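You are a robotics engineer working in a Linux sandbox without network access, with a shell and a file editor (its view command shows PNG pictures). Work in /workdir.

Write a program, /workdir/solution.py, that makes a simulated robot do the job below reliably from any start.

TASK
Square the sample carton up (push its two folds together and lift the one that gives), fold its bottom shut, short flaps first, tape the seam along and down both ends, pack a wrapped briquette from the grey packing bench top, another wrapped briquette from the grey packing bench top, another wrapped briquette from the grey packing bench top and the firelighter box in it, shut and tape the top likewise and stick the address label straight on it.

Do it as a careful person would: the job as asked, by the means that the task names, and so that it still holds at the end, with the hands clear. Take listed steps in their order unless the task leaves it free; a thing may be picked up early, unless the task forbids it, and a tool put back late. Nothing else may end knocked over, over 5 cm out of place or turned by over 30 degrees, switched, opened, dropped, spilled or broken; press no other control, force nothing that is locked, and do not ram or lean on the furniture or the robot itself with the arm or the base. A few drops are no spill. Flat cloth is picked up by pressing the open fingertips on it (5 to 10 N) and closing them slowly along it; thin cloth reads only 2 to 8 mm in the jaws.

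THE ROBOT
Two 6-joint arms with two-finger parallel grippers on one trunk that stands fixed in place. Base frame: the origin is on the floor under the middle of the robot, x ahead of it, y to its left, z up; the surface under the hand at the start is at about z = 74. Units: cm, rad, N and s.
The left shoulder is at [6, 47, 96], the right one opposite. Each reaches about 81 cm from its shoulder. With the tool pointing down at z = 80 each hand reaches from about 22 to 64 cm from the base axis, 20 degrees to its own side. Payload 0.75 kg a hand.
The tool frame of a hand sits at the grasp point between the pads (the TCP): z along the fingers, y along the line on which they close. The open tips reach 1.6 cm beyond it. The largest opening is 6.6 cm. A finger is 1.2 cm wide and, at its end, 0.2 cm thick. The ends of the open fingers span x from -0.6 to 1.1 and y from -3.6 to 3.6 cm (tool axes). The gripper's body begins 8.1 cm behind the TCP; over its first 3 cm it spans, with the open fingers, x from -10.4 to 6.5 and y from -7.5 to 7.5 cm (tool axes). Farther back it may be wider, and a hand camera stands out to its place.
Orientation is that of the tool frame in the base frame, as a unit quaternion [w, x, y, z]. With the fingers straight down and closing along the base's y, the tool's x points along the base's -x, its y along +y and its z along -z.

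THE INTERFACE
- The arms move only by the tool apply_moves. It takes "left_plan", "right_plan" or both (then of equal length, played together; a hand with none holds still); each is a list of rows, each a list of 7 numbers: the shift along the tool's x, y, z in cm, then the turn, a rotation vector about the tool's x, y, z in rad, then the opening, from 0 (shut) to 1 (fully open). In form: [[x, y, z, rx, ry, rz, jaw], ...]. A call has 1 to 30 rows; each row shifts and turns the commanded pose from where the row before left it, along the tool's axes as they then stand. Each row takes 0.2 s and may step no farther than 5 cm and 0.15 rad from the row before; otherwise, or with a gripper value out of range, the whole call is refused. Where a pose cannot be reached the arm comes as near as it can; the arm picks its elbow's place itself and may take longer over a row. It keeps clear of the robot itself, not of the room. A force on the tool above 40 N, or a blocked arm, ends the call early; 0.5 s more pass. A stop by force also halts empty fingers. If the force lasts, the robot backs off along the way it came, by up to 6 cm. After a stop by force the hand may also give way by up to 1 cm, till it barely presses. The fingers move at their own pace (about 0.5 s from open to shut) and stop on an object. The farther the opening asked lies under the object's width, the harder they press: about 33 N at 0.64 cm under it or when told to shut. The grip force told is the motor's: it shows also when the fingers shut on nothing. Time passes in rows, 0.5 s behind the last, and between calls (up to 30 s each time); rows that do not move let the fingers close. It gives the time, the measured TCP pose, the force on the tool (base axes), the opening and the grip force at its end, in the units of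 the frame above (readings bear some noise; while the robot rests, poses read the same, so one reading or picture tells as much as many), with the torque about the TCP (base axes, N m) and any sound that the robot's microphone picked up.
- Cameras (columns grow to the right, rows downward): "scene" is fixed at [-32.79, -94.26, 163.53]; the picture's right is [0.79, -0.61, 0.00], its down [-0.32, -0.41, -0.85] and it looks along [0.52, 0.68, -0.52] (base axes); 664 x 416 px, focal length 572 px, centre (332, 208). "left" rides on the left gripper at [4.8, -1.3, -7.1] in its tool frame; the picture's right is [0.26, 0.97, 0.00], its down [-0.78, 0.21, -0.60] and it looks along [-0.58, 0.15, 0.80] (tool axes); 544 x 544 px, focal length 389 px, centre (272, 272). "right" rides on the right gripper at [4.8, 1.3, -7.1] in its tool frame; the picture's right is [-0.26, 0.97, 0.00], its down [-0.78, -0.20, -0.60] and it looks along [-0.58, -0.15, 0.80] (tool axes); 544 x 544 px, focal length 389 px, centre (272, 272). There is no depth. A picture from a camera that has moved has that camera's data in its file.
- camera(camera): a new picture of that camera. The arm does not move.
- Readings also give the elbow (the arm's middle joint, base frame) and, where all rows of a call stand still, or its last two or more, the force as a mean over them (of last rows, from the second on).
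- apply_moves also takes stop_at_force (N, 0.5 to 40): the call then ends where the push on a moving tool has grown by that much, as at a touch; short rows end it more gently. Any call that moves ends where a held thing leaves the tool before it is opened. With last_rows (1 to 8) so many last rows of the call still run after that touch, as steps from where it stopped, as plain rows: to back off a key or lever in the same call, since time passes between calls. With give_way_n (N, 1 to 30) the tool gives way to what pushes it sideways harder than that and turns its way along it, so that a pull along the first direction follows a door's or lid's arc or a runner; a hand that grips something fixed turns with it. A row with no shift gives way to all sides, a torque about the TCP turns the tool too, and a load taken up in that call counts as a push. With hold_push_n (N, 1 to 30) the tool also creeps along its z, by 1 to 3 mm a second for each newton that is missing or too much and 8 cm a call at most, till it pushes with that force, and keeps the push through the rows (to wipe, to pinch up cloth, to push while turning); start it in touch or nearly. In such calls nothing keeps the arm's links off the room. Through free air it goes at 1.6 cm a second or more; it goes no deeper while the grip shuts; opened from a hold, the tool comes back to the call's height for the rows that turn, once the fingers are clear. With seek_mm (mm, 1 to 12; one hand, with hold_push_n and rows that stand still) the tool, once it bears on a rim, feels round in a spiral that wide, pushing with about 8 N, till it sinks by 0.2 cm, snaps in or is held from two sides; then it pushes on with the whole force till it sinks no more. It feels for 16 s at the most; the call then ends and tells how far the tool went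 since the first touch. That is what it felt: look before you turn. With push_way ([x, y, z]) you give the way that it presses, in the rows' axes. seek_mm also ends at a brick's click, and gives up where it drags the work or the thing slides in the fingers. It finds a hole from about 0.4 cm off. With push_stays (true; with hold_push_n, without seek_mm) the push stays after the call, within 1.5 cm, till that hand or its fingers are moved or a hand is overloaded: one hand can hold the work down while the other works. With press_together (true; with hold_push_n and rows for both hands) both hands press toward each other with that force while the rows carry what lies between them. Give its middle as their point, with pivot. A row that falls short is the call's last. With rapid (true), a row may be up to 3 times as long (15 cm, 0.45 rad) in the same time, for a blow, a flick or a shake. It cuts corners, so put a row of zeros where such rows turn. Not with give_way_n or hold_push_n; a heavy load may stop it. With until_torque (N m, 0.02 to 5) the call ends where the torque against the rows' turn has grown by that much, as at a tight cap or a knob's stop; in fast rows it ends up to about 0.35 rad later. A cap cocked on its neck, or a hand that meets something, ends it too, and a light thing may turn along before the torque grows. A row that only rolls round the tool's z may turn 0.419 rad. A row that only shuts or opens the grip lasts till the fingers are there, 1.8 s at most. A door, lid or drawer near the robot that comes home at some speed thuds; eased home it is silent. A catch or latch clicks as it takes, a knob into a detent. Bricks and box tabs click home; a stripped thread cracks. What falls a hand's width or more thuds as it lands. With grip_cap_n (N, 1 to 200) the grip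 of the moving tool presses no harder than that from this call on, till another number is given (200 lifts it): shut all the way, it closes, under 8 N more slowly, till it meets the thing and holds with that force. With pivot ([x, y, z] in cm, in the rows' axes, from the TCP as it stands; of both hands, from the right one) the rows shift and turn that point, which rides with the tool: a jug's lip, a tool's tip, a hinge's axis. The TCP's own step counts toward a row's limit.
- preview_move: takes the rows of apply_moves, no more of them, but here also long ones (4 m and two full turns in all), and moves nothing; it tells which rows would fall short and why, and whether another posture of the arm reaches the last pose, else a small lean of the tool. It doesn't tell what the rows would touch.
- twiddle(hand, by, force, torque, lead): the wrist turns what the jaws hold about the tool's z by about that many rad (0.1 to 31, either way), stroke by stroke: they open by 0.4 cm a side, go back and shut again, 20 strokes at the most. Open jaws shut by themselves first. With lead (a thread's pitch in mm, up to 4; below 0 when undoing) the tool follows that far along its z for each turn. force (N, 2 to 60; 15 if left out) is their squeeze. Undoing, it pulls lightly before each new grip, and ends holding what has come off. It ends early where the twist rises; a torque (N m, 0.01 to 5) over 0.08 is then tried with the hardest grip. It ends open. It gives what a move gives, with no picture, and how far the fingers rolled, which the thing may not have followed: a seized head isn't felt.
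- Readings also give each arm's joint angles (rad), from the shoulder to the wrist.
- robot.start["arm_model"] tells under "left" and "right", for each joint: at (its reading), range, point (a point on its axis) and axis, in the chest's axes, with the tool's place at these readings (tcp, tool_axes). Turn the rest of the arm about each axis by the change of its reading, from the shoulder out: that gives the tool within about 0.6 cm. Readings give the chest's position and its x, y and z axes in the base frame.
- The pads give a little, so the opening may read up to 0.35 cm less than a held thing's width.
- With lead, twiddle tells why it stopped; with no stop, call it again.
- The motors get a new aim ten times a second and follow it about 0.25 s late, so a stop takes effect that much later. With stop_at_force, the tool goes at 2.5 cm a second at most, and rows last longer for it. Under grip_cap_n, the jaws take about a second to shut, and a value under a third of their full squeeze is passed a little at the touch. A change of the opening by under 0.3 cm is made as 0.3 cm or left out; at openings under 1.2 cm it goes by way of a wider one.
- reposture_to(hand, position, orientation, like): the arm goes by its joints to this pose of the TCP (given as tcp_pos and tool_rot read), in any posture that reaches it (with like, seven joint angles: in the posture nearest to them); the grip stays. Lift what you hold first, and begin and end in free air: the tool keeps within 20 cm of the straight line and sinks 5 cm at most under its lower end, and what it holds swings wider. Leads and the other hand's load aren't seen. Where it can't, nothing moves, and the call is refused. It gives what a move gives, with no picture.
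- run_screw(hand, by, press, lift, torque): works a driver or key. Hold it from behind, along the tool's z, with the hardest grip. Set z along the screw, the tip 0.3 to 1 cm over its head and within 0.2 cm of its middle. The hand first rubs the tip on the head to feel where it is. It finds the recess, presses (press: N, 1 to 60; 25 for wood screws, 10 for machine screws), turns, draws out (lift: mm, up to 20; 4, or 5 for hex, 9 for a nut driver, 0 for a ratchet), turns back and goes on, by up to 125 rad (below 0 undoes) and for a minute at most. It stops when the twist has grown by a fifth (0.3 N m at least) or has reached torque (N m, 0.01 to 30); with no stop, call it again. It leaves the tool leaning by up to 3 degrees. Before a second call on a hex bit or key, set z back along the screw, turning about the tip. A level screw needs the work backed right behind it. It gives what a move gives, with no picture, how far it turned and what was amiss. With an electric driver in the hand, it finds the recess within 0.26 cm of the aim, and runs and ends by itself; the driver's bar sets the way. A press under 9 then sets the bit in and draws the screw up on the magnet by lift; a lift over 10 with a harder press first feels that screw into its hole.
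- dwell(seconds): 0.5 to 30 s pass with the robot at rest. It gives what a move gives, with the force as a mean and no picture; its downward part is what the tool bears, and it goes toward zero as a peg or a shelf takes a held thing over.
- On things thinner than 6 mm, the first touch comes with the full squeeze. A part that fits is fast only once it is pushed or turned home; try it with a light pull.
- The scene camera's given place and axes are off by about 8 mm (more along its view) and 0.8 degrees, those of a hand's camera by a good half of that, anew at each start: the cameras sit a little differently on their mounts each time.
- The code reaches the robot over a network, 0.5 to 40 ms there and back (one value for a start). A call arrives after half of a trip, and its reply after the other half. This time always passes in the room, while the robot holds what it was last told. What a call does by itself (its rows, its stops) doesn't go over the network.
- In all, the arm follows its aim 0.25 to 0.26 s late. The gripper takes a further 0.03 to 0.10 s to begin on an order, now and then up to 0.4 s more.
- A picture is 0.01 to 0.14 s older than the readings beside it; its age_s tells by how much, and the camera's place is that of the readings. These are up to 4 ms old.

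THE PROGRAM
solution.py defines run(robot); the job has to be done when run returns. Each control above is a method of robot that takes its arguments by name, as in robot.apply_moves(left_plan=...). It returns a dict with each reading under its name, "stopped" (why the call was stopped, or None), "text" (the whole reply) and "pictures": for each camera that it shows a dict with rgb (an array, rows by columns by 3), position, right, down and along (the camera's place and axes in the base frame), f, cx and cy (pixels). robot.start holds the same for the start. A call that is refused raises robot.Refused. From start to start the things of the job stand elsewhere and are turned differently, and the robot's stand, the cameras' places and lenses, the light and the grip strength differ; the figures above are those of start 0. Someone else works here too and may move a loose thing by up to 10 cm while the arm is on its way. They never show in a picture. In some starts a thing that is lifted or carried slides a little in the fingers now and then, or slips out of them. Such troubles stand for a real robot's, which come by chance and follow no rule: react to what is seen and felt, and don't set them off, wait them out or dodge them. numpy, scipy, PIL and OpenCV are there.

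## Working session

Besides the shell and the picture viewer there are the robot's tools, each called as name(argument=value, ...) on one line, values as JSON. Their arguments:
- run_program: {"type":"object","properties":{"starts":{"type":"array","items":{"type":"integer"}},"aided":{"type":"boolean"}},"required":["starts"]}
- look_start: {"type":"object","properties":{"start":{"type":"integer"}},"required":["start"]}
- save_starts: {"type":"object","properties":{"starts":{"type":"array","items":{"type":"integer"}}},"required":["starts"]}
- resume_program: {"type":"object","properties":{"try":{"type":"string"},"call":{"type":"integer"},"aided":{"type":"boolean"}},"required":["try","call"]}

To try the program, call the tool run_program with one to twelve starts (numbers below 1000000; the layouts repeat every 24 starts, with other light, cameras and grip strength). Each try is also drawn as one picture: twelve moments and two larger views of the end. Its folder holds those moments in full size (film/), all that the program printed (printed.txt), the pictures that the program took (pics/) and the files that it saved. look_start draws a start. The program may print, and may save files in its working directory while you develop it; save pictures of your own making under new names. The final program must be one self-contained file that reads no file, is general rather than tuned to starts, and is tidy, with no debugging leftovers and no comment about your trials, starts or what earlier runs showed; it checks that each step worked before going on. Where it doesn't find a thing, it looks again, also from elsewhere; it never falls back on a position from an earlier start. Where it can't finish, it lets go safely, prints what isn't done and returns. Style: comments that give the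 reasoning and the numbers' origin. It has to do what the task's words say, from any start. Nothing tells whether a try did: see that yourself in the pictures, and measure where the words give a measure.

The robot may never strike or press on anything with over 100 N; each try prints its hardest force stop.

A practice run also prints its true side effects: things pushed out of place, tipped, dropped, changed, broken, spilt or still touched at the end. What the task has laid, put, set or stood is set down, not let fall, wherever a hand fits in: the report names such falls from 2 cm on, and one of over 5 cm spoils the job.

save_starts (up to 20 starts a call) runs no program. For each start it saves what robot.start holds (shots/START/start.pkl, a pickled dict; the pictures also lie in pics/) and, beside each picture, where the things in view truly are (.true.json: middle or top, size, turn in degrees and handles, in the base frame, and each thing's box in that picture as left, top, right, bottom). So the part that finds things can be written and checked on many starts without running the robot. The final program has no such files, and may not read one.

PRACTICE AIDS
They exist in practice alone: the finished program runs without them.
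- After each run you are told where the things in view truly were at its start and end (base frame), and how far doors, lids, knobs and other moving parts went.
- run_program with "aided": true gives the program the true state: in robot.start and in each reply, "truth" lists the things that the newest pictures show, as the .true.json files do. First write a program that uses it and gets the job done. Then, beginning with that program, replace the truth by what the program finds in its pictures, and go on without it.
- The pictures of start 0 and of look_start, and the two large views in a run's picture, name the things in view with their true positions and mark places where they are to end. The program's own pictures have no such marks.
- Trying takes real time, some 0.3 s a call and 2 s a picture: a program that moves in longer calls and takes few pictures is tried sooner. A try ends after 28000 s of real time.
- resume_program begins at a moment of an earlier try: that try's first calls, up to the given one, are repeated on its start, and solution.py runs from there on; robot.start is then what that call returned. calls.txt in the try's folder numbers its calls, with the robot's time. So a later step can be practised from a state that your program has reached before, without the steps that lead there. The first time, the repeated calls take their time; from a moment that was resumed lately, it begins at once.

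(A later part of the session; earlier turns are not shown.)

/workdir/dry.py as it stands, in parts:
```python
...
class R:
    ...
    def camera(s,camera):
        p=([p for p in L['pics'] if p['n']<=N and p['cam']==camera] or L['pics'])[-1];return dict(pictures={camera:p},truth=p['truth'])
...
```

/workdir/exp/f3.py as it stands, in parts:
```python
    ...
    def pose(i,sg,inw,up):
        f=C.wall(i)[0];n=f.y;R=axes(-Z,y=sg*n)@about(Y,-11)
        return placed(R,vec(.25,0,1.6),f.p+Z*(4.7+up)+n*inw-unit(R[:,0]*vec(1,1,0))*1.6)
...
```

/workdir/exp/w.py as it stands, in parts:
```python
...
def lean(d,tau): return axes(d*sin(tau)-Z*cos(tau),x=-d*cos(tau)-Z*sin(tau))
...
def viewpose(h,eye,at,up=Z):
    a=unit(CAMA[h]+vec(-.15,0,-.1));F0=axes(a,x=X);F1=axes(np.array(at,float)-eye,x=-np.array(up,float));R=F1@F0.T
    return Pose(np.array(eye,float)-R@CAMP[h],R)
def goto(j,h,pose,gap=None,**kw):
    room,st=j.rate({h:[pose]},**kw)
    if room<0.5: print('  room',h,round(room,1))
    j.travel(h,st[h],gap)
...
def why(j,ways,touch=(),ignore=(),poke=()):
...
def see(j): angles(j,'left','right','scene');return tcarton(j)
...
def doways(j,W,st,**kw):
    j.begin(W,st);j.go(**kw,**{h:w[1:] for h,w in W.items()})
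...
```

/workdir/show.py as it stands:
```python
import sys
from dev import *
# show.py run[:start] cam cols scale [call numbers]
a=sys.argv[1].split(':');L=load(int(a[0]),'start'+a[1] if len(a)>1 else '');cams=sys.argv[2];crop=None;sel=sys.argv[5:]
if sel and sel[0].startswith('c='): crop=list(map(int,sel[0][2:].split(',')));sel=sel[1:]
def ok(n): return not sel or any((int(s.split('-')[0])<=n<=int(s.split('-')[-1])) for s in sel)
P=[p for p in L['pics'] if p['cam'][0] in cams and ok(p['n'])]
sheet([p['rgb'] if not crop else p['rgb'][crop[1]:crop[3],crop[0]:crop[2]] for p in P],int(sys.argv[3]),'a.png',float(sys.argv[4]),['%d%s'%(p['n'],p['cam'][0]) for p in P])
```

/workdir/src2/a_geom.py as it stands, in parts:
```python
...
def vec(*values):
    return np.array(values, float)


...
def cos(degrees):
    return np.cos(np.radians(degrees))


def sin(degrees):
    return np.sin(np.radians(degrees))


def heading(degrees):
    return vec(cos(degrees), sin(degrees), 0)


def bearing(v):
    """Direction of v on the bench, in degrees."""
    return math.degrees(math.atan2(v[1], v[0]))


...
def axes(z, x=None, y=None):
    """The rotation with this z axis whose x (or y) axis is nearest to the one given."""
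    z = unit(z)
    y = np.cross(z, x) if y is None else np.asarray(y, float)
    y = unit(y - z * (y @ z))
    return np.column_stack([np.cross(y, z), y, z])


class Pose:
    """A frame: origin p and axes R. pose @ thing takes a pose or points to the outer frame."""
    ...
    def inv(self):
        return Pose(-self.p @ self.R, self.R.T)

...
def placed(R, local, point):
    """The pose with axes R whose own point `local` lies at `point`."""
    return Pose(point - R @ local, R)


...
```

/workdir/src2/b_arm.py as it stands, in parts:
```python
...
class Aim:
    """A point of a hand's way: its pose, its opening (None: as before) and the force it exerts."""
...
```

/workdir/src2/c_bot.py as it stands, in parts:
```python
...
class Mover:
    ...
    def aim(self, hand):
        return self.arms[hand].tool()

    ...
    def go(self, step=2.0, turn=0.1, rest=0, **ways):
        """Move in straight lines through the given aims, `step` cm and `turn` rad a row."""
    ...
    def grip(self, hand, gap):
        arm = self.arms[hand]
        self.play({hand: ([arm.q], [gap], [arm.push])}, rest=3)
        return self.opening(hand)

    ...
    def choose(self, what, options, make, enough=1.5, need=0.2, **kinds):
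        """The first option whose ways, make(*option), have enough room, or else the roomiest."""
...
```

resume_program(try="runs/055_start18", call=522, aided=true)

```text
start 18: the program ran to its end; ended at 1333 s after 82 calls; force stops 0; side effects: none; picture: runs/059_start18/film.png
truly, at the start (base frame, cm): wrapped briquette middle [27.0, -18.9, 75.9], turned 2.0 degrees; sample carton inside top [30.0, 21.5, 81.8], turned -90.0 degrees; wrapped briquette middle [27.0, -26.3, 75.9], turned 4.0 degrees; wrapped briquette middle [27.0, -11.5, 75.9], turned 0.0 degrees; firelighter box middle [46.0, -27.4, 75.5], turned 174.0 degrees; address label middle [44.5, -14.5, 81.5], turned -90.0 degrees; sample carton left wall middle [34.5, 25.0, 74.8], turned to 2.0 degrees (shut 90.0, open 0.0); sample carton left top flap middle [43.0, 25.0, 74.8], turned to 0.0 degrees (shut 90.0, open 0.0); sample carton front top flap middle [43.4, 21.5, 74.2], turned to 0.0 degrees (shut 90.0, open 0.0); sample carton back wall middle [34.5, 6.5, 75.1], turned to 178.0 degrees (shut 90.0, open 0.0); sample carton back top flap middle [43.4, 6.5, 75.1], turned to 0.0 degrees (shut 90.0, open 0.0); sample carton left bottom flap middle [26.0, 25.0, 74.8], turned to 0.0 degrees (shut 90.0, open 0.0); sample carton front bottom flap middle [25.6, 21.5, 74.2], turned to 0.0 degrees (shut 90.0, open 0.0); sample carton right wall middle [34.5, 3.0, 74.4], turned to 2.0 degrees (shut 90.0, open 0.0); sample carton back bottom flap middle [25.6, 6.5, 75.1], turned to 0.0 degrees (shut 90.0, open 0.0); label feeder middle [47.1, -14.5, 77.7], turned -90.0 degrees
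truly, at the end (base frame, cm): sample carton middle [42.6, 14.9, 79.2], turned -130.0 degrees; address label middle [44.5, -14.5, 81.5], turned -90.0 degrees; sample carton left top flap middle [41.4, 25.5, 83.9], turned to 90.0 degrees (shut 90.0, open 0.0); sample carton left wall middle [43.9, 28.4, 79.2], turned to 89.8 degrees (shut 90.0, open 0.0); sample carton front top flap middle [39.7, 17.3, 84.3], turned to 90.3 degrees (shut 90.0, open 0.0); sample carton right top flap middle [32.0, 14.2, 83.9], turned to 90.0 degrees (shut 90.0, open 0.0); sample carton right wall middle [29.5, 11.2, 79.2], turned to 89.8 degrees (shut 90.0, open 0.0); sample carton back top flap middle [33.7, 22.3, 84.3], turned to 90.0 degrees (shut 90.0, open 0.0); red tape gun middle [37.0, 47.2, 76.9], turned 10.0 degrees; sample carton back wall middle [30.8, 24.7, 79.2], turned to 90.2 degrees (shut 90.0, open 0.0); label feeder middle [47.1, -14.5, 77.7], turned -90.0 degrees; carton leaflet middle [69.4, 14.0, 87.3], turned -90.0 degrees
truly, parts that move: sample carton left wall turns from 90 (shut) to 0 (open) degrees: 2 at the start, 2 to 89.8 on the way, 89.8 at the end; sample carton left top flap turns from 90 (shut) to 0 (open) degrees: 0 at the start, 0 to 90 on the way, 90 at the end; sample carton front top flap turns from 90 (shut) to 0 (open) degrees: 0 at the start, -6.9 to 90.3 on the way, 90.3 at the end; sample carton back wall turns from 90 (shut) to 0 (open) degrees: 178 at the start, 90.2 to 178 on the way, 90.2 at the end; sample carton back top flap turns from 90 (shut) to 0 (open) degrees: 0 at the start, 0 to 90.3 on the way, 90 at the end; sample carton left bottom flap turns from 90 (shut) to 0 (open) degrees: 0 at the start, 0 to 89.7 on the way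, 89.7 at the end; sample carton front bottom flap turns from 90 (shut) to 0 (open) degrees: 0 at the start, 0 to 90 on the way, 90 at the end; sample carton right wall turns from 90 (shut) to 0 (open) degrees: 2 at the start, 2 to 89.8 on the way, 89.8 at the end
6 F [ 0.  0. -1.] g 2.16  
   #569 wall 89.8 bt=90 ft=90 rt=90 ([42.3, 14.6, 79.2], -128.0, 90)
   inhand [0.1 0.4 0.2]   roller s -0.6 side 0.1 up 1.9 tilt 25
left n=31 joint2 row0 9.6;
#570 l [ 47.2  34.9 101.4] d [-0.2  0.1 -0.1] r2.0 F [-4. -1.  4.] g 2.16  {'heard': 'rip, rip, rip, rip'}
#571 l [48.7 36.8 94.3] d [-0.2  0.3 -0.4] r0.8 F [ 5.  2. -9.] g 2.28  {'heard': 'rip, snap, rip, snap'}
#572 l [ 52.3  41.5 105. ] d [-0.   0.3 -0.5] r0.1 F [-0.  0. -7.] g 2.28  
#573 l [ 52.4  41.6 106.4] d [-0.1  0.3 -0.6] r0.2 F [ 0.  0. -7.] g 2.28  
   #577 wall 89.8 bt=90 ft=90 rt=90 ([42.3, 14.6, 79.2], -128.0, 90)
   carton [36.21 19.3  79.2 ] x 52.0 z [ 0. -0.  1.] 89.8 [90. 90. 90. 90.] [90. 90. 90. 90.]
(-4, 60, 50, 0)
right n=8 joint1 row2 2.5;
left n=65 joint4 row51 9.4; robot row0 s40 -1.4;
#580 l [ 23.4  -2.4 114.3] d [-0.3  0.2 -0.4] r0.9 F [ 0.  0. -2.] g 2.16  
#581 l [ 19.1  -1.  101.6] d [-0.   0.5 -0.4] r1.2 F [-0. -0. -3.] g 2.16  
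#582 l [19.9 -0.1 95.9] d [ 0.7  0.7 -0.4] r1.5 F [-3. -7. -8.] g 2.24  
   #583 wall 89.8 bt=90 ft=90 rt=90 ([42.6, 14.9, 79.2], -130.0, 90)
   inhand [ 2.1 10.1 -4.8]   roller s -11.8 side 2.9 up -2.6 tilt -33
#584 l [ 26.9   8.9 102.8] d [-0.2  0.3 -0.4] r2.4 F [-2. -3. -1.] g 2.16  
#585 l [ 39.   24.5 103.2] d [-0.1  0.5 -0.2] r3.6 F [-2.  0.  6.] g 2.64  
#586 l [ 41.5  27.7 103.2] d [-0.1  0.3 -0.3] r3.8 F [-3.  0.  7.] g 2.64  
   #587 wall 89.8 bt=90 ft=90 rt=90 ([42.6, 14.9, 79.2], -130.0, 90)
   inhand [  2.1   6.4 -18. ]   roller s 3.9 side 2.0 up 0.3 tilt 32
#588 l [51.7 40.7 97.6] d [-0.   0.6 -0.1] r1.2 F [-4. -1. -3.] g 2.16  
#589 l [47.9 35.8 94.4] d [0.4 1.5 0.2] r2.0 F [ 6.  5. -4.] g 2.44  
#590 l [ 52.4  41.6 106.4] d [-0.1  0.2 -0.7] r0.5 F [-0.  0. -7.] g 2.44  
   #591 wall 89.8 bt=90 ft=90 rt=90 ([42.6, 14.9, 79.2], -130.0, 90)
   inhand [ 0.5  6.1 11.5]   roller s 20.4 side 1.8 up 3.2 tilt 34
#592 r [38.9 11.7 89.9] d [-0.1  0.  -0.6] r0.5 F [ 2.  0. -1.] g 0.0  
#593 l [43.3 47.6 90.7] d [8.3 1.3 7.6] r58.9 F [ 6.  1. -5.] g 2.16  {'left hand out of reach, approached as far as the arm can': "row 20 (row 20: the arm can't take that pose from this posture; short by 0.5 cm and 0.07 rad)"}
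#594 reposture left [-0.02  0.04  0.    0.02 -0.31 -0.07  0.42]
   #601 wall 89.8 bt=90 ft=90 lt=90 rt=90 ([42.6, 14.9, 79.2], -130.0, 90)
   #604 wall 89.8 bt=90 ft=90 lt=90 rt=90 ([42.6, 14.9, 79.2], -130.0, 90)
   carton [36.7  19.81 79.2 ] x 50.1 z [-0.  0.  1.] 89.8 [90. 90. 90. 90.] [90. 90. 90. 90.]
```

```bash
cd /workdir && head -32 runs/059_start18/printed.txt | cut -c1-200; ./py show.py 59 lrs 3 0.8 598-604
```

```text
   #525 wall 89.8 lb=90 bt=51 ft=-7 lt=87 rt=87 ([42.2, 15.4, 79.2], -125.0, 90)
   carton [35.98 19.82 79.21] x 54.4 z [-0. -0.  1.] 89.8 [90. 90. 90. 90.] [-7. 87. 51. 87.]
(-50, 0)
(0, 35, 0)
right n=17 joint1 row12 7.7; carton row12 s26 1.2;
left n=17 joint2 row0 8.6;
apart [13, 18, 17] 0.7
3.8   #531 wall 89.8 lb=90 bt=51 ft=25 lt=87 rt=87 ([42.2, 14.6, 79.2], -128.0, 90)
3.0   #533 wall 89.8 lb=90 bt=51 ft=25 lt=87 rt=87 ([42.3, 14.6, 79.2], -128.0, 90)
3.2   #535 wall 89.8 lb=90 bt=51 ft=32 lt=87 rt=87 ([42.2, 14.6, 79.2], -128.0, 90)
3.9   #537 wall 89.8 lb=90 bt=51 ft=43 lt=87 rt=87 ([42.2, 14.6, 79.2], -128.0, 90)
4.7   #539 wall 89.8 lb=90 bt=51 ft=54 lt=87 rt=87 ([42.2, 14.6, 79.2], -128.0, 90)
5.0   #541 wall 89.8 lb=90 bt=51 ft=68 lt=88 rt=88 ([42.3, 14.6, 79.2], -128.0, 90)
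5.3   #543 wall 89.8 lb=90 bt=51 ft=78 lt=89 rt=89 ([42.3, 14.6, 79.2], -128.0, 90)
5.9   #545 wall 89.8 lb=90 bt=52 ft=88 lt=90 rt=90 ([42.3, 14.6, 79.2], -128.0, 90)
   #550 wall 89.8 bb=90 fb=90 lb=90 bt=52 ft=53 lt=87 rt=87 ([42.3, 14.6, 79.2], -128.0, 90)
   carton [36.23 19.33 79.23] x 51.9 z [-0. -0.  1.] 89.8 [90. 90. 90. 90.] [53. 87. 52. 87.]
   #556 wall 89.8 fb=90 lb=90 bt=90 ft=90 lt=90 rt=90 ([42.3, 14.6, 79.2], -128.0, 90)
   carton [36.21 19.3  79.22] x 52.0 z [-0.  0.  1.] 89.8 [90. 90. 90. 90.] [90. 90. 90. 90.]
   #557 wall 89.8 bt=90 ft=90 rt=90 ([42.3, 14.6, 79.2], -128.0, 90)
{'name': 'red tape gun', 'centre': [36.1, 47.1, 76.9], 'size': [30.7, 12.5, 5.8], 'yaw': 9.0, 'tilt': 0, 'foot_top_z': [74.0, 79.8], 'handles': [[27.2, 43.8, 76.9]]}
#558 l [33.1 44.7 77.9] d [-0.2  0.2 -0.2] r0.4 F [ 1. -1.  2.] g 5.52  
#559 l [33.1 44.7 77.9] d [-0.2  0.2 -0.2] r0.4 F [0. 0. 6.] g 2.16  
#560 l [33.1 44.7 79.9] d [-0.4  0.2 -0.4] r0.8 F [-1.  0. -7.] g 2.16  
#561 l [33.1 44.7 81.9] d [-0.4  0.3 -0.4] r0.9 F [-0.  1. -8.] g 2.16  
#562 l [33.1 44.7 83.9] d [-0.3  0.3 -0.5] r0.9 F [-0.  0. -7.] g 2.16  
#563 l [33.1 44.7 85.9] d [-0.4  0.2 -0.5] r0.9 F [ 1.  0. -8.] g 2.16  
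#564 l [33.1 44.7 85.9] d [-0.4  0.2 -0.5] r0.9 F [ 0. -1. -8.] g 2.16  
   #565 wall 89.8 bt=90 ft=90 rt=90 ([42.3, 14.6, 79.2], -128.0, 90)
   inhand rot [ 0.2  0.9 -0.2] roller [17.21  3.55  1.48] world [50.29 44.16 84.56]
#566 l [ 41.9  27.3 106.5] d [-0.2  0.3 -0.7] r1.3 F [ 4. -2. -6.] g 2.16  
#567 l [ 40.5  26.1 107.8] d [-0.1  0.3 -0.7] r1.5 F [ 4. -0. -4.] g 2.16  
```

View /workdir/tmp/a.png

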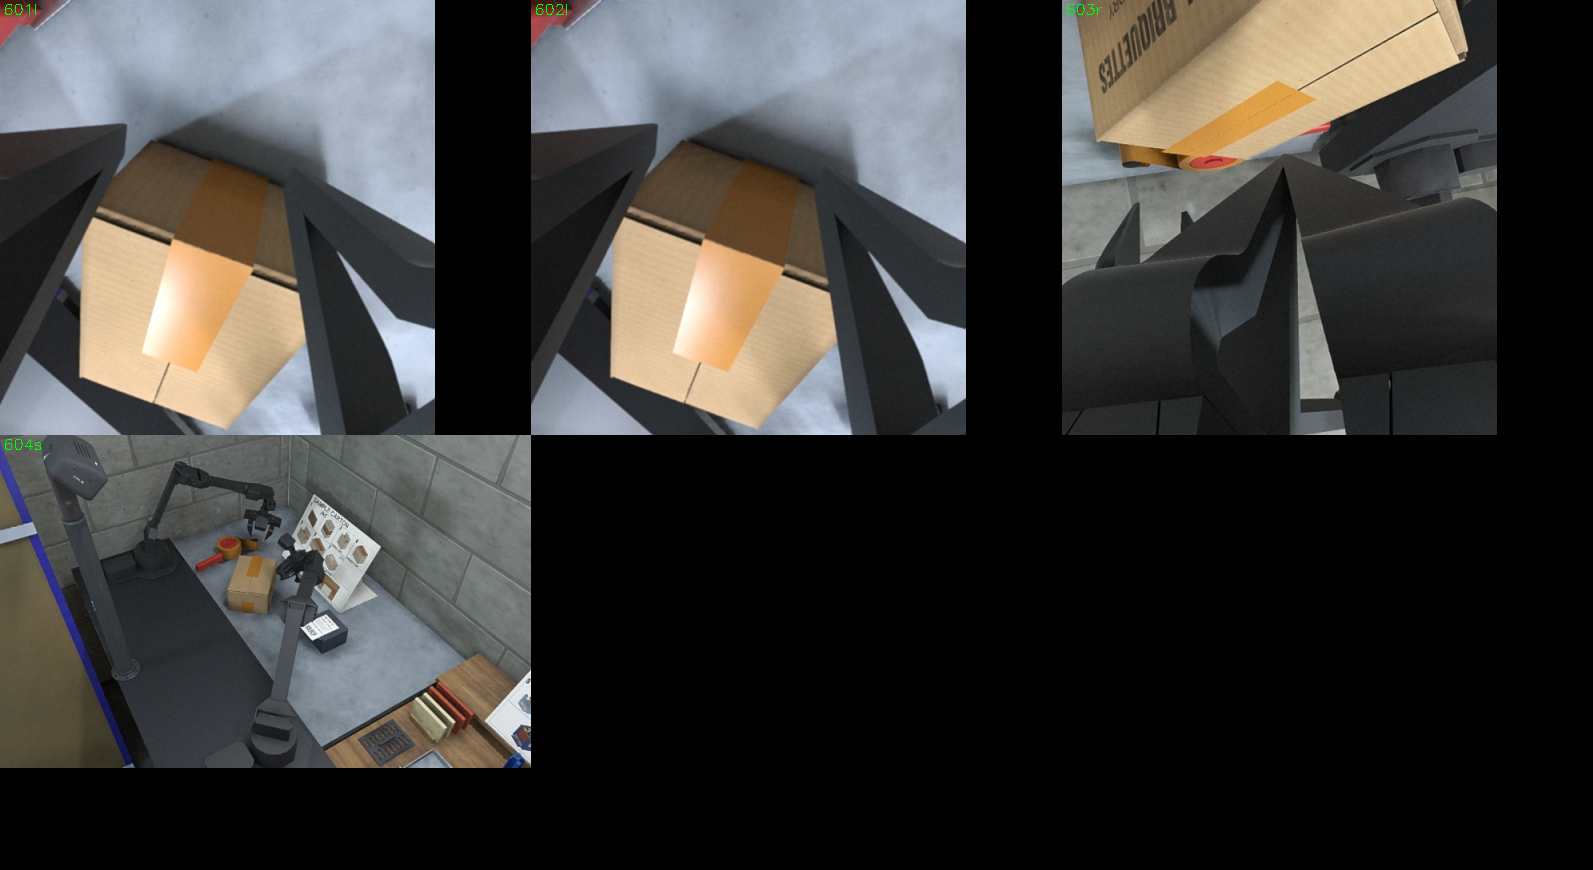

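```bash
cd /workdir && cat >> exp/w.py <<'EOF'
def nip(p,b,tilt,sg=1):
    z=heading(b)*cos(tilt)-Z*sin(tilt);return placed(axes(z,y=sg*Z),vec(.25,0,1.6),np.array(p,float))
def lab(j,*cams):
    for c in cams:
        j.robot.camera(camera=c);t=j.robot.fresh.get('address label')
        if t: print('   #%d'%j.robot.n,{k:v for k,v in t.items() if k not in('name','box')})
EOF
cat > exp/l1.py <<'EOF'
def main(j):
    j.robot.verbose=False;C=see(j);j.world.pop('goods',None)
    goto(j,'right',Pose((32,-28,98),lean(heading(40),0)),3)
    goto(j,'left',viewpose('left',vec(36,3,86),vec(42,-14.5,81)),6.6);lab(j,'left')
    p=vec(39.8,-14.5,81.5)
    o,W,st=j.choose('nip',[(20,1),(20,-1)],lambda t,sg:{'right':[Aim(nip(p,0,t,sg)-3*X,3),nip(p,0,t,sg)]},touch=('feeder',),need=-9,enough=9);print(o);why(j,W,touch=('feeder',))
    doways(j,W,st,step=.7,rest=2);j.robot.verbose=True;lab(j,'left','right');j.grip('right',0);lab(j,'left')
    P=j.aim('right')
    for dx,dz in((0,1),(0,2.5),(-1,4),(-3,6),(-5,8)):
        j.go(right=P+vec(dx,0,dz),step=.5);lab(j,'left')
    lab(j,'right','scene')
EOF
./go exp/l1.py 59 604
```

```text
   carton [36.7  19.81 79.2 ] x 50.1 z [-0.  0.  1.] 89.8 [90. 90. 90. 90.] [90. 90. 90. 90.]
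   #610 {'centre': [44.5, -14.5, 81.5], 'size': [7.6, 11.4, 0.0], 'yaw': -90.0, 'tilt': 0, 'foot_top_z': [81.4, 81.6]}
(20, -1)
right n=3 joint1 row2 11.5; robot row0 s24 1.0;
   #613 {'centre': [44.5, -14.5, 81.5], 'size': [7.6, 11.4, 0.0], 'yaw': -90.0, 'tilt': 0, 'foot_top_z': [81.4, 81.6]}
   #614 {'centre': [44.5, -14.5, 81.5], 'size': [7.6, 11.4, 0.0], 'yaw': -90.0, 'tilt': 0, 'foot_top_z': [81.4, 81.6]}
#615 r [ 38.3 -14.3  82. ] d [0. 0. 0.] r0.0 F [ 5.  6. -2.] g 0.0  
   #616 {'centre': [44.5, -14.5, 81.5], 'size': [7.6, 11.4, 0.0], 'yaw': -90.0, 'tilt': 0, 'foot_top_z': [81.4, 81.6]}
#617 r [ 38.3 -14.3  83. ] d [0. 0. 0.] r0.0 F [ 5.  6. -2.] g 0.0  
   #618 {'centre': [44.5, -14.5, 81.5], 'size': [7.6, 11.4, 0.0], 'yaw': -90.0, 'tilt': 0, 'foot_top_z': [81.4, 81.6]}
#619 r [ 38.3 -14.3  84.5] d [0. 0. 0.] r0.0 F [ 5.  6. -2.] g 0.0  
   #620 {'centre': [44.5, -14.5, 81.5], 'size': [7.6, 11.4, 0.0], 'yaw': -90.0, 'tilt': 0, 'foot_top_z': [81.4, 81.6]}
#621 r [ 37.3 -14.2  86. ] d [0. 0. 0.] r0.0 F [ 5.  6. -2.] g 0.0  
   #622 {'centre': [44.5, -14.5, 81.5], 'size': [7.6, 11.4, 0.0], 'yaw': -90.0, 'tilt': 0, 'foot_top_z': [81.4, 81.6]}
#623 r [ 35.3 -14.3  88. ] d [0. 0. 0.] r0.0 F [ 5.  6. -2.] g 0.0  
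   #624 {'centre': [44.5, -14.5, 81.5], 'size': [7.6, 11.4, 0.0], 'yaw': -90.0, 'tilt': 0, 'foot_top_z': [81.4, 81.6]}
#625 r [ 33.3 -14.3  90. ] d [0. 0. 0.] r0.0 F [ 5.  6. -2.] g 0.0  
   #626 {'centre': [44.5, -14.5, 81.5], 'size': [7.6, 11.4, 0.0], 'yaw': -90.0, 'tilt': 0, 'foot_top_z': [81.4, 81.6]}
   #627 {'centre': [44.5, -14.5, 81.5], 'size': [7.6, 11.4, 0.0], 'yaw': -90.0, 'tilt': 0, 'foot_top_z': [81.4, 81.6]}
   #628 {'centre': [44.5, -14.5, 81.5], 'size': [7.6, 11.4, 0.0], 'yaw': -90.0, 'tilt': 0, 'foot_top_z': [81.4, 81.6]}
dry ok 628
```

resume_program(try="runs/059_start18", call=604, aided=true)

```text
start 18: the program ran to its end; ended at 1359 s after 24 calls; force stops 0; side effects: order label is still touched; picture: runs/060_start18/film.png
truly, at the start (base frame, cm): wrapped briquette middle [27.0, -18.9, 75.9], turned 2.0 degrees; sample carton inside top [30.0, 21.5, 81.8], turned -90.0 degrees; wrapped briquette middle [27.0, -26.3, 75.9], turned 4.0 degrees; wrapped briquette middle [27.0, -11.5, 75.9], turned 0.0 degrees; firelighter box middle [46.0, -27.4, 75.5], turned 174.0 degrees; address label middle [44.5, -14.5, 81.5], turned -90.0 degrees; sample carton left wall middle [34.5, 25.0, 74.8], turned to 2.0 degrees (shut 90.0, open 0.0); sample carton left top flap middle [43.0, 25.0, 74.8], turned to 0.0 degrees (shut 90.0, open 0.0); sample carton front top flap middle [43.4, 21.5, 74.2], turned to 0.0 degrees (shut 90.0, open 0.0); sample carton back wall middle [34.5, 6.5, 75.1], turned to 178.0 degrees (shut 90.0, open 0.0); sample carton back top flap middle [43.4, 6.5, 75.1], turned to 0.0 degrees (shut 90.0, open 0.0); sample carton left bottom flap middle [26.0, 25.0, 74.8], turned to 0.0 degrees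 (shut 90.0, open 0.0); sample carton front bottom flap middle [25.6, 21.5, 74.2], turned to 0.0 degrees (shut 90.0, open 0.0); sample carton right wall middle [34.5, 3.0, 74.4], turned to 2.0 degrees (shut 90.0, open 0.0); sample carton back bottom flap middle [25.6, 6.5, 75.1], turned to 0.0 degrees (shut 90.0, open 0.0); label feeder middle [47.1, -14.5, 77.7], turned -90.0 degrees
truly, at the end (base frame, cm): sample carton middle [42.6, 14.9, 79.2], turned -130.0 degrees; address label middle [38.7, -14.8, 87.1], turned -90.0 degrees; label feeder middle [47.1, -14.5, 77.7], turned -90.0 degrees; sample carton right wall middle [29.5, 11.2, 79.2], turned to 89.8 degrees (shut 90.0, open 0.0); sample carton right top flap middle [32.0, 14.2, 83.9], turned to 90.0 degrees (shut 90.0, open 0.0); sample carton front top flap middle [39.7, 17.3, 84.3], turned to 90.3 degrees (shut 90.0, open 0.0); sample carton back top flap middle [33.7, 22.3, 84.3], turned to 90.0 degrees (shut 90.0, open 0.0); sample carton back wall middle [30.8, 24.7, 79.2], turned to 90.2 degrees (shut 90.0, open 0.0); carton leaflet middle [69.4, 14.0, 87.3], turned -90.0 degrees
truly, parts that move: sample carton left wall turns from 90 (shut) to 0 (open) degrees: 2 at the start, 2 to 89.8 on the way, 89.8 at the end; sample carton left top flap turns from 90 (shut) to 0 (open) degrees: 0 at the start, 0 to 90 on the way, 90 at the end; sample carton front top flap turns from 90 (shut) to 0 (open) degrees: 0 at the start, -6.9 to 90.3 on the way, 90.3 at the end; sample carton back wall turns from 90 (shut) to 0 (open) degrees: 178 at the start, 90.2 to 178 on the way, 90.2 at the end; sample carton back top flap turns from 90 (shut) to 0 (open) degrees: 0 at the start, 0 to 90.3 on the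 way, 90 at the end; sample carton left bottom flap turns from 90 (shut) to 0 (open) degrees: 0 at the start, 0 to 89.7 on the way, 89.7 at the end; sample carton front bottom flap turns from 90 (shut) to 0 (open) degrees: 0 at the start, 0 to 0 on the way, 0 at the end; sample carton right wall turns from 90 (shut) to 0 (open) degrees: 2 at the start, 2 to 89.8 on the way, 89.8 at the end
   #607 wall 89.8 bt=90 ft=90 lt=90 rt=90 ([42.6, 14.9, 79.2], -130.0, 90)
   carton [36.7  19.81 79.2 ] x 50.1 z [-0.  0.  1.] 89.8 [90. 90. 90. 90.] [90. 90. 90. 90.]
   #610 {'centre': [44.5, -14.5, 81.5], 'size': [7.6, 11.4, 0.0], 'yaw': -90.0, 'tilt': 0, 'foot_top_z': [81.4, 81.6]}
(20, -1)
right n=3 joint1 row2 11.5; robot row0 s24 1.0;
   #613 {'centre': [44.5, -14.5, 81.5], 'size': [7.6, 11.4, 0.0], 'yaw': -90.0, 'tilt': 0, 'foot_top_z': [81.4, 81.6]}
   #614 {'centre': [44.5, -14.5, 81.5], 'size': [7.6, 11.4, 0.0], 'yaw': -90.0, 'tilt': 0, 'foot_top_z': [81.4, 81.6]}
#615 r [ 38.3 -14.3  82. ] d [0.  0.4 0.5] r1.1 F [-5. -4.  9.] g 0.04  
   #616 {'centre': [44.6, -14.5, 82.0], 'size': [7.6, 11.4, 0.0], 'yaw': -90.0, 'tilt': 0, 'foot_top_z': [81.5, 82.5]}
#617 r [ 38.3 -14.3  83. ] d [-0.  -0.  -0.2] r0.4 F [ 2.  3. -3.] g 0.0  
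   #618 {'centre': [44.5, -14.9, 82.2], 'size': [7.6, 11.4, 0.0], 'yaw': -90.0, 'tilt': 1, 'foot_top_z': [81.5, 82.9]}
#619 r [ 38.3 -14.3  84.5] d [ 0.  -0.1 -0.3] r0.5 F [ 1.  2. -3.] g 0.0  
   #620 {'centre': [44.4, -15.0, 82.9], 'size': [7.6, 11.4, 0.0], 'yaw': -91.0, 'tilt': 15, 'foot_top_z': [81.5, 84.3]}
#621 r [ 37.3 -14.2  86. ] d [ 0.   0.  -0.2] r0.4 F [ 1.  2. -3.] g 0.0  
   #622 {'centre': [43.2, -14.9, 83.7], 'size': [7.6, 11.4, 0.0], 'yaw': -90.0, 'tilt': 24, 'foot_top_z': [81.5, 85.8]}
#623 r [ 35.3 -14.3  88. ] d [-0.1  0.1 -0.1] r0.4 F [ 1.  3. -2.] g 0.0  
   #624 {'centre': [40.7, -14.7, 85.0], 'size': [7.6, 11.4, 0.0], 'yaw': -90.0, 'tilt': 35, 'foot_top_z': [82.1, 87.9]}
#625 r [ 33.3 -14.3  90. ] d [-0.   0.1 -0.1] r0.4 F [ 2.  3. -3.] g 0.0  
   #626 {'centre': [38.7, -14.8, 87.1], 'size': [7.6, 11.4, 0.0], 'yaw': -90.0, 'tilt': 34, 'foot_top_z': [84.2, 90.0]}
   #627 {'centre': [38.7, -14.8, 87.1], 'size': [7.6, 11.4, 0.0], 'yaw': -90.0, 'tilt': 34, 'foot_top_z': [84.2, 90.0]}
   #628 {'centre': [38.7, -14.8, 87.1], 'size': [7.6, 11.4, 0.0], 'yaw': -90.0, 'tilt': 34, 'foot_top_z': [84.1, 90.0]}
```

```bash
cd /workdir && ./py show.py 60 lr 4 0.7 610-627
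```

```text
(no output)
```

View /workdir/tmp/a.png

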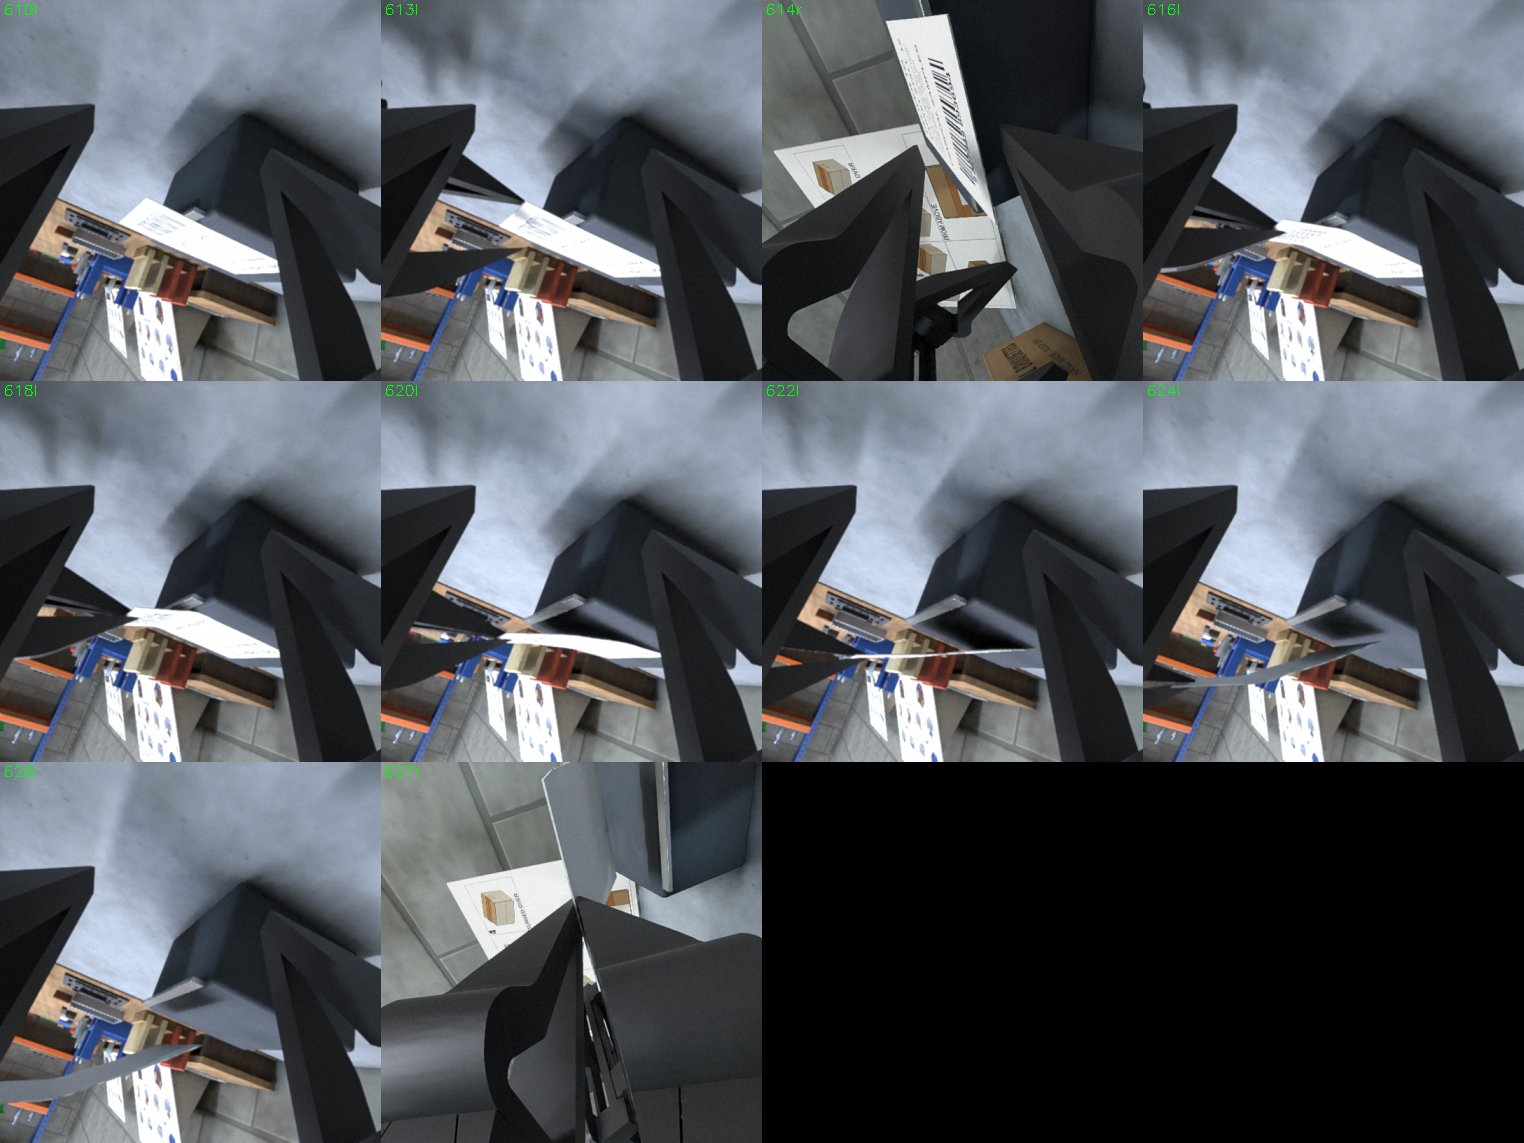

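```bash
cd /workdir && cat >> exp/w.py <<'EOF'
def lab(j,*cams):
    for c in cams:
        j.robot.camera(camera=c);t=j.robot.fresh.get('address label');C=j.carton
        if t: print('   #%d'%j.robot.n,(C.pose.inv()@t['centre']).round(1),round((t['yaw']-bearing(C.pose.x)+45)%90-45),t['tilt'],t['foot_top_z'],{k:v for k,v in t.items() if k not in('name','box','centre','size','yaw','tilt','foot_top_z')} or '')
EOF
cat > exp/l2.py <<'EOF'
def main(j):
    V=j.robot.verbose;j.robot.verbose=False;C=see(j);d=C.pose.x;top=Pose(C.pose.p+Z*5.25,axes(Z,x=d))@Pose((0,0,0));b=bearing(d)
    at=lambda s,up,t=20:nip(top@vec(s,0,up),b,t,-1)
    goto(j,'left',viewpose('left',top@vec(3,17,7),top@vec(-1,0,0)),6.6)
    j.go(right=j.aim('right')+Z*6);goto(j,'right',at(-3,10));j.robot.verbose=V;lab(j,'left')
    for s,up,t in((-3,6.5,20),(-3.2,5,20),(-4,3.5,22),(-4.5,2,25),(-4.7,1,27)):
        j.go(right=at(s,up,t),step=.5);lab(j,'left')
    j.go(right=Aim(at(-4.7,1.3,27),1.2),rest=3);lab(j,'left')
    for s in(-6,-7.5,-10):
        j.go(right=at(s,1.3,27),step=.5);lab(j,'left')
    lab(j,'right','scene')
EOF
./go exp/l2.py 60 628 | tail -3
```

```text
   #654 [-25.2 -23.7   7.9] 40 34 [84.2, 90.0] 
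   #655 [-25.2 -23.7   7.9] 40 34 [84.1, 90.0] 
dry ok 655
```

resume_program(try="runs/060_start18", call=628, aided=true)

```text
start 18: the program ran to its end; ended at 1379 s after 27 calls; force stops 0; side effects: none; picture: runs/061_start18/film.png
truly, at the start (base frame, cm): wrapped briquette middle [27.0, -18.9, 75.9], turned 2.0 degrees; sample carton inside top [30.0, 21.5, 81.8], turned -90.0 degrees; wrapped briquette middle [27.0, -26.3, 75.9], turned 4.0 degrees; wrapped briquette middle [27.0, -11.5, 75.9], turned 0.0 degrees; firelighter box middle [46.0, -27.4, 75.5], turned 174.0 degrees; address label middle [44.5, -14.5, 81.5], turned -90.0 degrees; sample carton left wall middle [34.5, 25.0, 74.8], turned to 2.0 degrees (shut 90.0, open 0.0); sample carton left top flap middle [43.0, 25.0, 74.8], turned to 0.0 degrees (shut 90.0, open 0.0); sample carton front top flap middle [43.4, 21.5, 74.2], turned to 0.0 degrees (shut 90.0, open 0.0); sample carton back wall middle [34.5, 6.5, 75.1], turned to 178.0 degrees (shut 90.0, open 0.0); sample carton back top flap middle [43.4, 6.5, 75.1], turned to 0.0 degrees (shut 90.0, open 0.0); sample carton left bottom flap middle [26.0, 25.0, 74.8], turned to 0.0 degrees (shut 90.0, open 0.0); sample carton front bottom flap middle [25.6, 21.5, 74.2], turned to 0.0 degrees (shut 90.0, open 0.0); sample carton right wall middle [34.5, 3.0, 74.4], turned to 2.0 degrees (shut 90.0, open 0.0); sample carton back bottom flap middle [25.6, 6.5, 75.1], turned to 0.0 degrees (shut 90.0, open 0.0); label feeder middle [47.1, -14.5, 77.7], turned -90.0 degrees
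truly, at the end (base frame, cm): sample carton middle [42.6, 14.9, 79.2], turned -130.0 degrees; address label middle [37.1, 19.5, 84.5], turned -40.0 degrees; sample carton right top flap middle [31.9, 14.1, 83.9], turned to 90.0 degrees (shut 90.0, open 0.0); sample carton right wall middle [29.5, 11.2, 79.2], turned to 89.8 degrees (shut 90.0, open 0.0); sample carton back top flap middle [33.7, 22.2, 84.3], turned to 90.0 degrees (shut 90.0, open 0.0); sample carton back wall middle [30.7, 24.7, 79.2], turned to 90.2 degrees (shut 90.0, open 0.0); sample carton front top flap middle [39.6, 17.3, 84.3], turned to 90.3 degrees (shut 90.0, open 0.0); sample carton back bottom flap middle [33.7, 22.2, 74.2], turned to 90.0 degrees (shut 90.0, open 0.0); red tape gun middle [37.0, 47.2, 76.9], turned 10.0 degrees; label feeder middle [47.1, -14.5, 77.7], turned -90.0 degrees; carton leaflet middle [69.4, 14.0, 87.3], turned -90.0 degrees
truly, parts that move: sample carton left wall turns from 90 (shut) to 0 (open) degrees: 2 at the start, 2 to 89.8 on the way, 89.8 at the end; sample carton left top flap turns from 90 (shut) to 0 (open) degrees: 0 at the start, 0 to 90 on the way, 90 at the end; sample carton front top flap turns from 90 (shut) to 0 (open) degrees: 0 at the start, 0 to 90.3 on the way, 90.3 at the end; sample carton back wall turns from 90 (shut) to 0 (open) degrees: 178 at the start, 90.2 to 178 on the way, 90.2 at the end; sample carton back top flap turns from 90 (shut) to 0 (open) degrees: 0 at the start, 0 to 90 on the way, 90 at the end; sample carton left bottom flap turns from 90 (shut) to 0 (open) degrees: 0 at the start, 0 to 0 on the way, 0 at the end; sample carton front bottom flap turns from 90 (shut) to 0 (open) degrees: 0 at the start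, 0 to 0 on the way, 0 at the end; sample carton right wall turns from 90 (shut) to 0 (open) degrees: 2 at the start, 2 to 89.8 on the way, 89.8 at the end
   #631 wall 89.8 bt=90 ft=90 rt=90 ([42.6, 14.9, 79.2], -130.0, 90)
   carton [36.69 19.79 79.2 ] x 50.1 z [0. 0. 1.] 89.8 [90. 90. 90. 90.] [90. 90. 90. 90.]
   #635 [ 1.1 -0.2 13.4] 0 34 [89.7, 95.5] 
#636 r [33.6 16.5 91.5] d [0.1 0.1 0.4] r0.5 F [0. 1. 2.] g 0.0  
   #637 [ 1.3 -0.4  9.7] 0 35 [85.9, 91.8] 
#638 r [33.5 16.3 90. ] d [0.2 0.1 0.6] r0.6 F [1. 0. 2.] g 0.0  
   #639 [ 1.1 -0.5  8.3] 0 35 [84.6, 90.5] 
#640 r [33.  15.7 88.6] d [0.1 0.2 0.5] r0.3 F [-1. -0.  1.] g 0.0  
   #641 [ 0.8 -0.4  7.5] 0 24 [84.5, 88.9] 
#642 r [32.7 15.4 87.1] d [0.  0.2 0.5] r0.5 F [ 0. -0.  1.] g 0.0  
   #643 [ 0.4 -0.3  6.7] 0 15 [84.5, 87.4] 
#644 r [32.6 15.3 86.2] d [0.2 0.2 0.5] r0.8 F [-2. -5.  2.] g 0.0  
   #645 [ 0.3 -0.4  6.3] 0 3 [84.5, 86.5] 
#646 r [32.6 15.3 86.5] d [0.2 0.1 0.1] r0.2 F [ 0.  2. -2.] g 1.2  
   #647 [ 0.1 -0.4  6. ] 0 3 [84.5, 85.9] 
#648 r [31.7 14.3 86.5] d [-0.   0.1 -0.4] r0.6 F [ 2.  5. -3.] g 1.2  
   #649 [ 0.  -0.5  5.3] 0 1 [84.5, 84.6] 
#650 r [30.8 13.1 86.5] d [-0.1  0.1 -0.5] r0.6 F [ 1.  4. -3.] g 1.2  
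   #651 [ 0.  -0.5  5.3] 0 1 [84.5, 84.6] 
#652 r [29.2 11.2 86.5] d [-0.   0.  -0.5] r0.5 F [ 2.  4. -2.] g 1.2  
   #653 [ 0.  -0.5  5.3] 0 1 [84.5, 84.6] 
   #654 [ 0.  -0.5  5.3] 0 1 [84.5, 84.6] 
   #655 [ 0.  -0.5  5.3] 0 1 [84.5, 84.6]
```

```bash
cd /workdir && ./py show.py 61 lr 4 0.6 632-660
```

```text
(no output)
```

View /workdir/tmp/a.png

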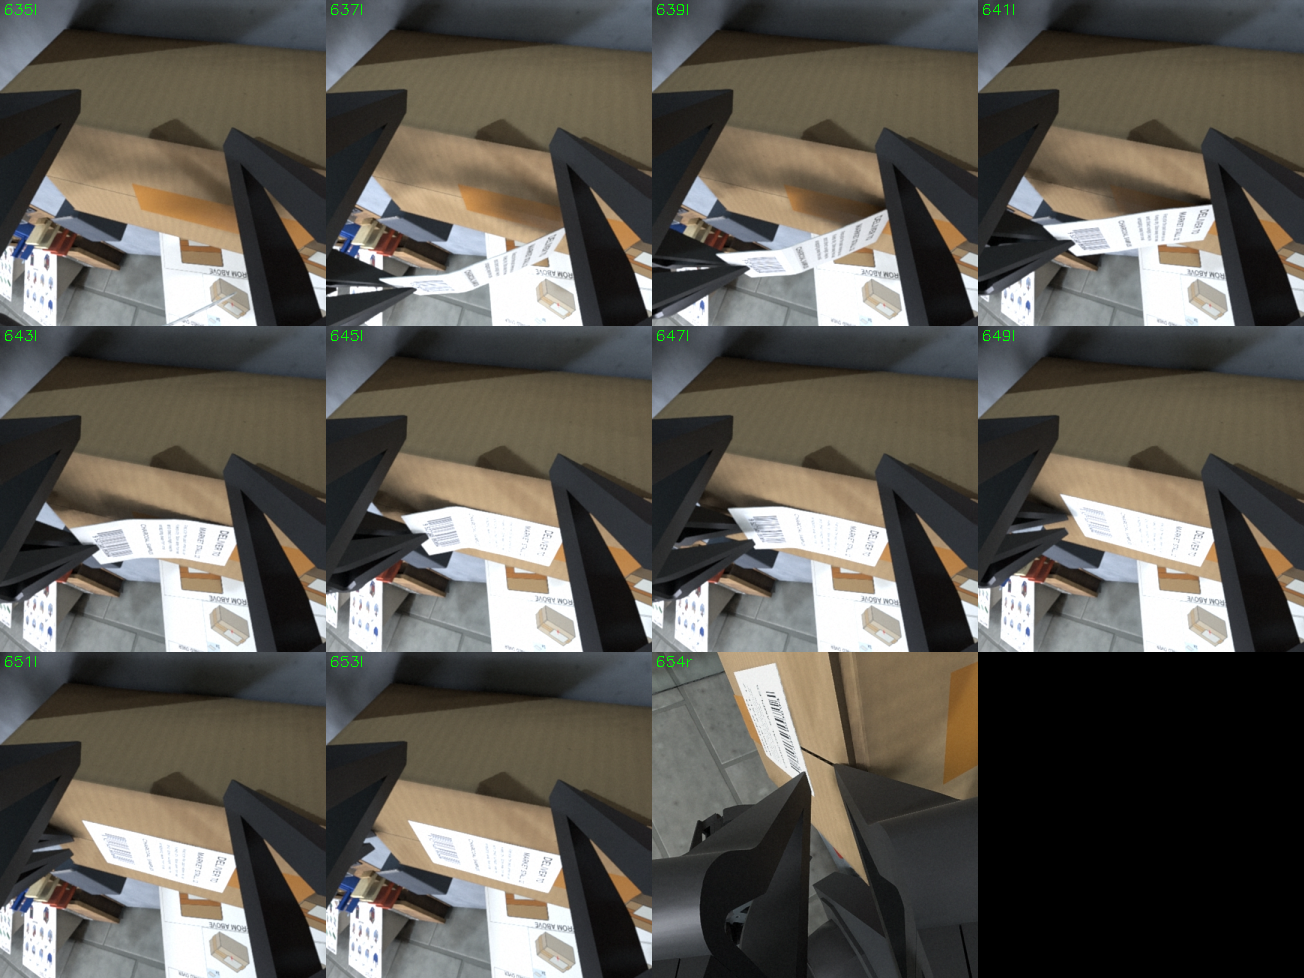

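```bash
cd /workdir && cat tmp/lay.py; ./py tmp/lay.py; ls tmp | head -80
```

```text
import json,glob,pickle,numpy as np
for s in range(24):
    T={};B={}
    for f in glob.glob(f'shots/{s}/pics/*.true.json'):
        J=json.load(open(f));J=J if isinstance(J,list) else J.get('things',J)
        for t in J:
            if t['name']=='wrapped briquette': B[tuple(t['centre'])]=t
            else: T[t['name']]=t
    def f(n):
        t=T.get(n) if isinstance(n,str) else n
        if t is None: return '      -       '
        c=t.get('centre',t.get('top'));return '(%3.0f,%3.0f,%4.0f)'%(c[0],c[1],t.get('yaw',0))
    t=T.get('sample carton inside');c='      -       '
    if t:
        a=np.radians(t['yaw']);ex=np.array([np.cos(a),np.sin(a)]);ey=np.array([-ex[1],ex[0]]);p=np.array(t['top'][:2])+4.5*ey+7.5*ex;c='(%3.0f,%3.0f,%4.0f)'%(*p,t['yaw'])
    print('%2d'%s,'C',c,'G',f('red tape gun'),'F',f('label feeder'),'Lf',f('carton leaflet'),'Bx',f('firelighter box'),*[f(b) for b in sorted(B.values(),key=lambda t:-t['centre'][1])])
    if s==0: print([(k,v.get('centre',v.get('top')),v.get('size')) for k,v in T.items() if 'bench' in k or 'leaf' in k])
 0 C ( 41, 38, -61) G       -        F       -        Lf       -        Bx ( 49, -9, 163) ( 33, 14, -12) ( 38,  5,  -2) ( 33, -2,  -4)
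[]
 1 C ( 34, 22,-129) G       -        F ( 49, -6, -77) Lf       -        Bx ( 47,-29,-163) ( 33, -4,   9) ( 28,-13,  15) ( 26,-24, -24)
 2 C ( 37, 16,-125) G       -        F ( 47,-13, -82) Lf       -        Bx ( 49,-28,-171) ( 27, -6,  -9) ( 29,-14,   6) ( 34,-30, -69)
 3 C ( 41, 23, -78) G       -        F ( 49, -9, -53) Lf       -        Bx ( 40,-24,-141) ( 26, -3, -23) ( 30,-14, -15) ( 28,-25,-136)
 4 C ( 36, 19,-119) G       -        F ( 47,-11, -96) Lf       -        Bx ( 53,-23,  -9) ( 31,-14,-124) ( 31,-29,  -1) ( 29,-36,  19)
 5 C ( 33, 22, -77) G       -        F ( 48, -8,-107) Lf ( 68, 14, -87) Bx ( 43,-22,   2) ( 27, -2,  12) ( 31,-18,  -5) ( 41,-34,-116)
 6 C ( 32, 14, -53) G       -        F ( 49,-19,-103) Lf ( 71,  3, -91) Bx ( 38,-38, 110) ( 27, -8, -23) ( 26,-18,  23) ( 35,-29, 175)
 7 C ( 54, 33, -73) G       -        F ( 58,  8, -76) Lf       -        Bx ( 40,-16,  70) ( 34, 16, -38) ( 34,  7,   5) ( 42, -4,  -4)
 8 C ( 43, 19, -90) G       -        F ( 45,-10,-108) Lf       -        Bx ( 38,-23,   3) ( 27, -4, -11) ( 30,-14,  30) ( 33,-32,  -8)
 9 C ( 29, 25, -71) G       -        F ( 48,  5, -70) Lf       -        Bx ( 54,-10, 106) ( 34,  1,-118) ( 28,-13,   0) ( 28,-23,  48)
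10 C ( 34, 14, -90) G       -        F ( 47,-14, -90) Lf       -        Bx ( 49,-30, -29) ( 27,-12,   0) ( 27,-19,   2) ( 37,-29,  75)
11 C ( 34, 24, -90) G ( 36, 57,  10) F ( 47, -4, -90) Lf ( 69, 24, -90) Bx ( 52,-16,  -2) ( 27, -2,   0) ( 27, -9,   2) ( 45,-26,   3)
12 C ( 37, 20,-127) G       -        F ( 45, -7, -74) Lf       -        Bx ( 50,-21, -63) ( 26, -3,  18) ( 29,-13,  -8) ( 29,-25, -16)
13 C ( 34, 19, -90) G       -        F ( 47,-10, -90) Lf       -        Bx ( 40,-24, -35) ( 27, -6,   0) ( 27,-14,   2) ( 27,-21,   4)
14 C ( 34, 19, -90) G       -        F       -        Lf       -        Bx ( 48,-29, -64) ( 27, -6,   0) ( 27,-14,   2) ( 27,-21,   4)
15 C ( 34, 29, -90) G       -        F ( 47,  0, -90) Lf       -        Bx ( 47,-19, 122) ( 36, -1,  89) ( 27, -4,   2) ( 33,-12, 172)
16 C ( 38, 25, -93) G       -        F       -        Lf       -        Bx ( 51,-24,  -6) ( 27,  1,   0) ( 31, -8,  29) ( 28,-19,   4)
17 C ( 38, 21, -81) G       -        F ( 48, -6, -94) Lf       -        Bx ( 44,-32, -60) ( 32, -4,   6) ( 29,-17, -23) ( 43,-19, 153)
18 C ( 34, 14, -90) G       -        F ( 47,-14, -90) Lf       -        Bx ( 46,-27, 174) ( 27,-12,   0) ( 27,-19,   2) ( 27,-26,   4)
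19 C ( 35, 15,-109) G       -        F ( 48, -9, -72) Lf       -        Bx ( 53,-23,  28) ( 28, -7,   3) ( 26,-18, -12) ( 38,-26, 114)
20 C ( 31, 22,-116) G       -        F       -        Lf ( 63, 20, -90) Bx ( 50,-28,  41) ( 27, -5,-161) ( 34,-14, -13) ( 26,-22,  -3)
21 C ( 38, 37, -95) G       -        F       -        Lf       -        Bx ( 49, -3, -15) ( 34, 15,  20) ( 40,  6, -11) ( 40,-14, -13)
22 C ( 34, 29, -90) G       -        F ( 47,  0, -90) Lf       -        Bx ( 39,-18, -83) ( 27,  4,   0) ( 27, -4,   2) ( 27,-11,   4)
23 C ( 34, 24, -90) G       -        F ( 47, -4, -90) Lf ( 69, 24, -90) Bx ( 44,-24, 160) ( 27, -2,   0) ( 32, -9,-177) ( 27,-16,   4)
a.png
b.png
cal.pkl
fitk.py
g.py
lay.py
log.pkl
p1.py
q.py
```

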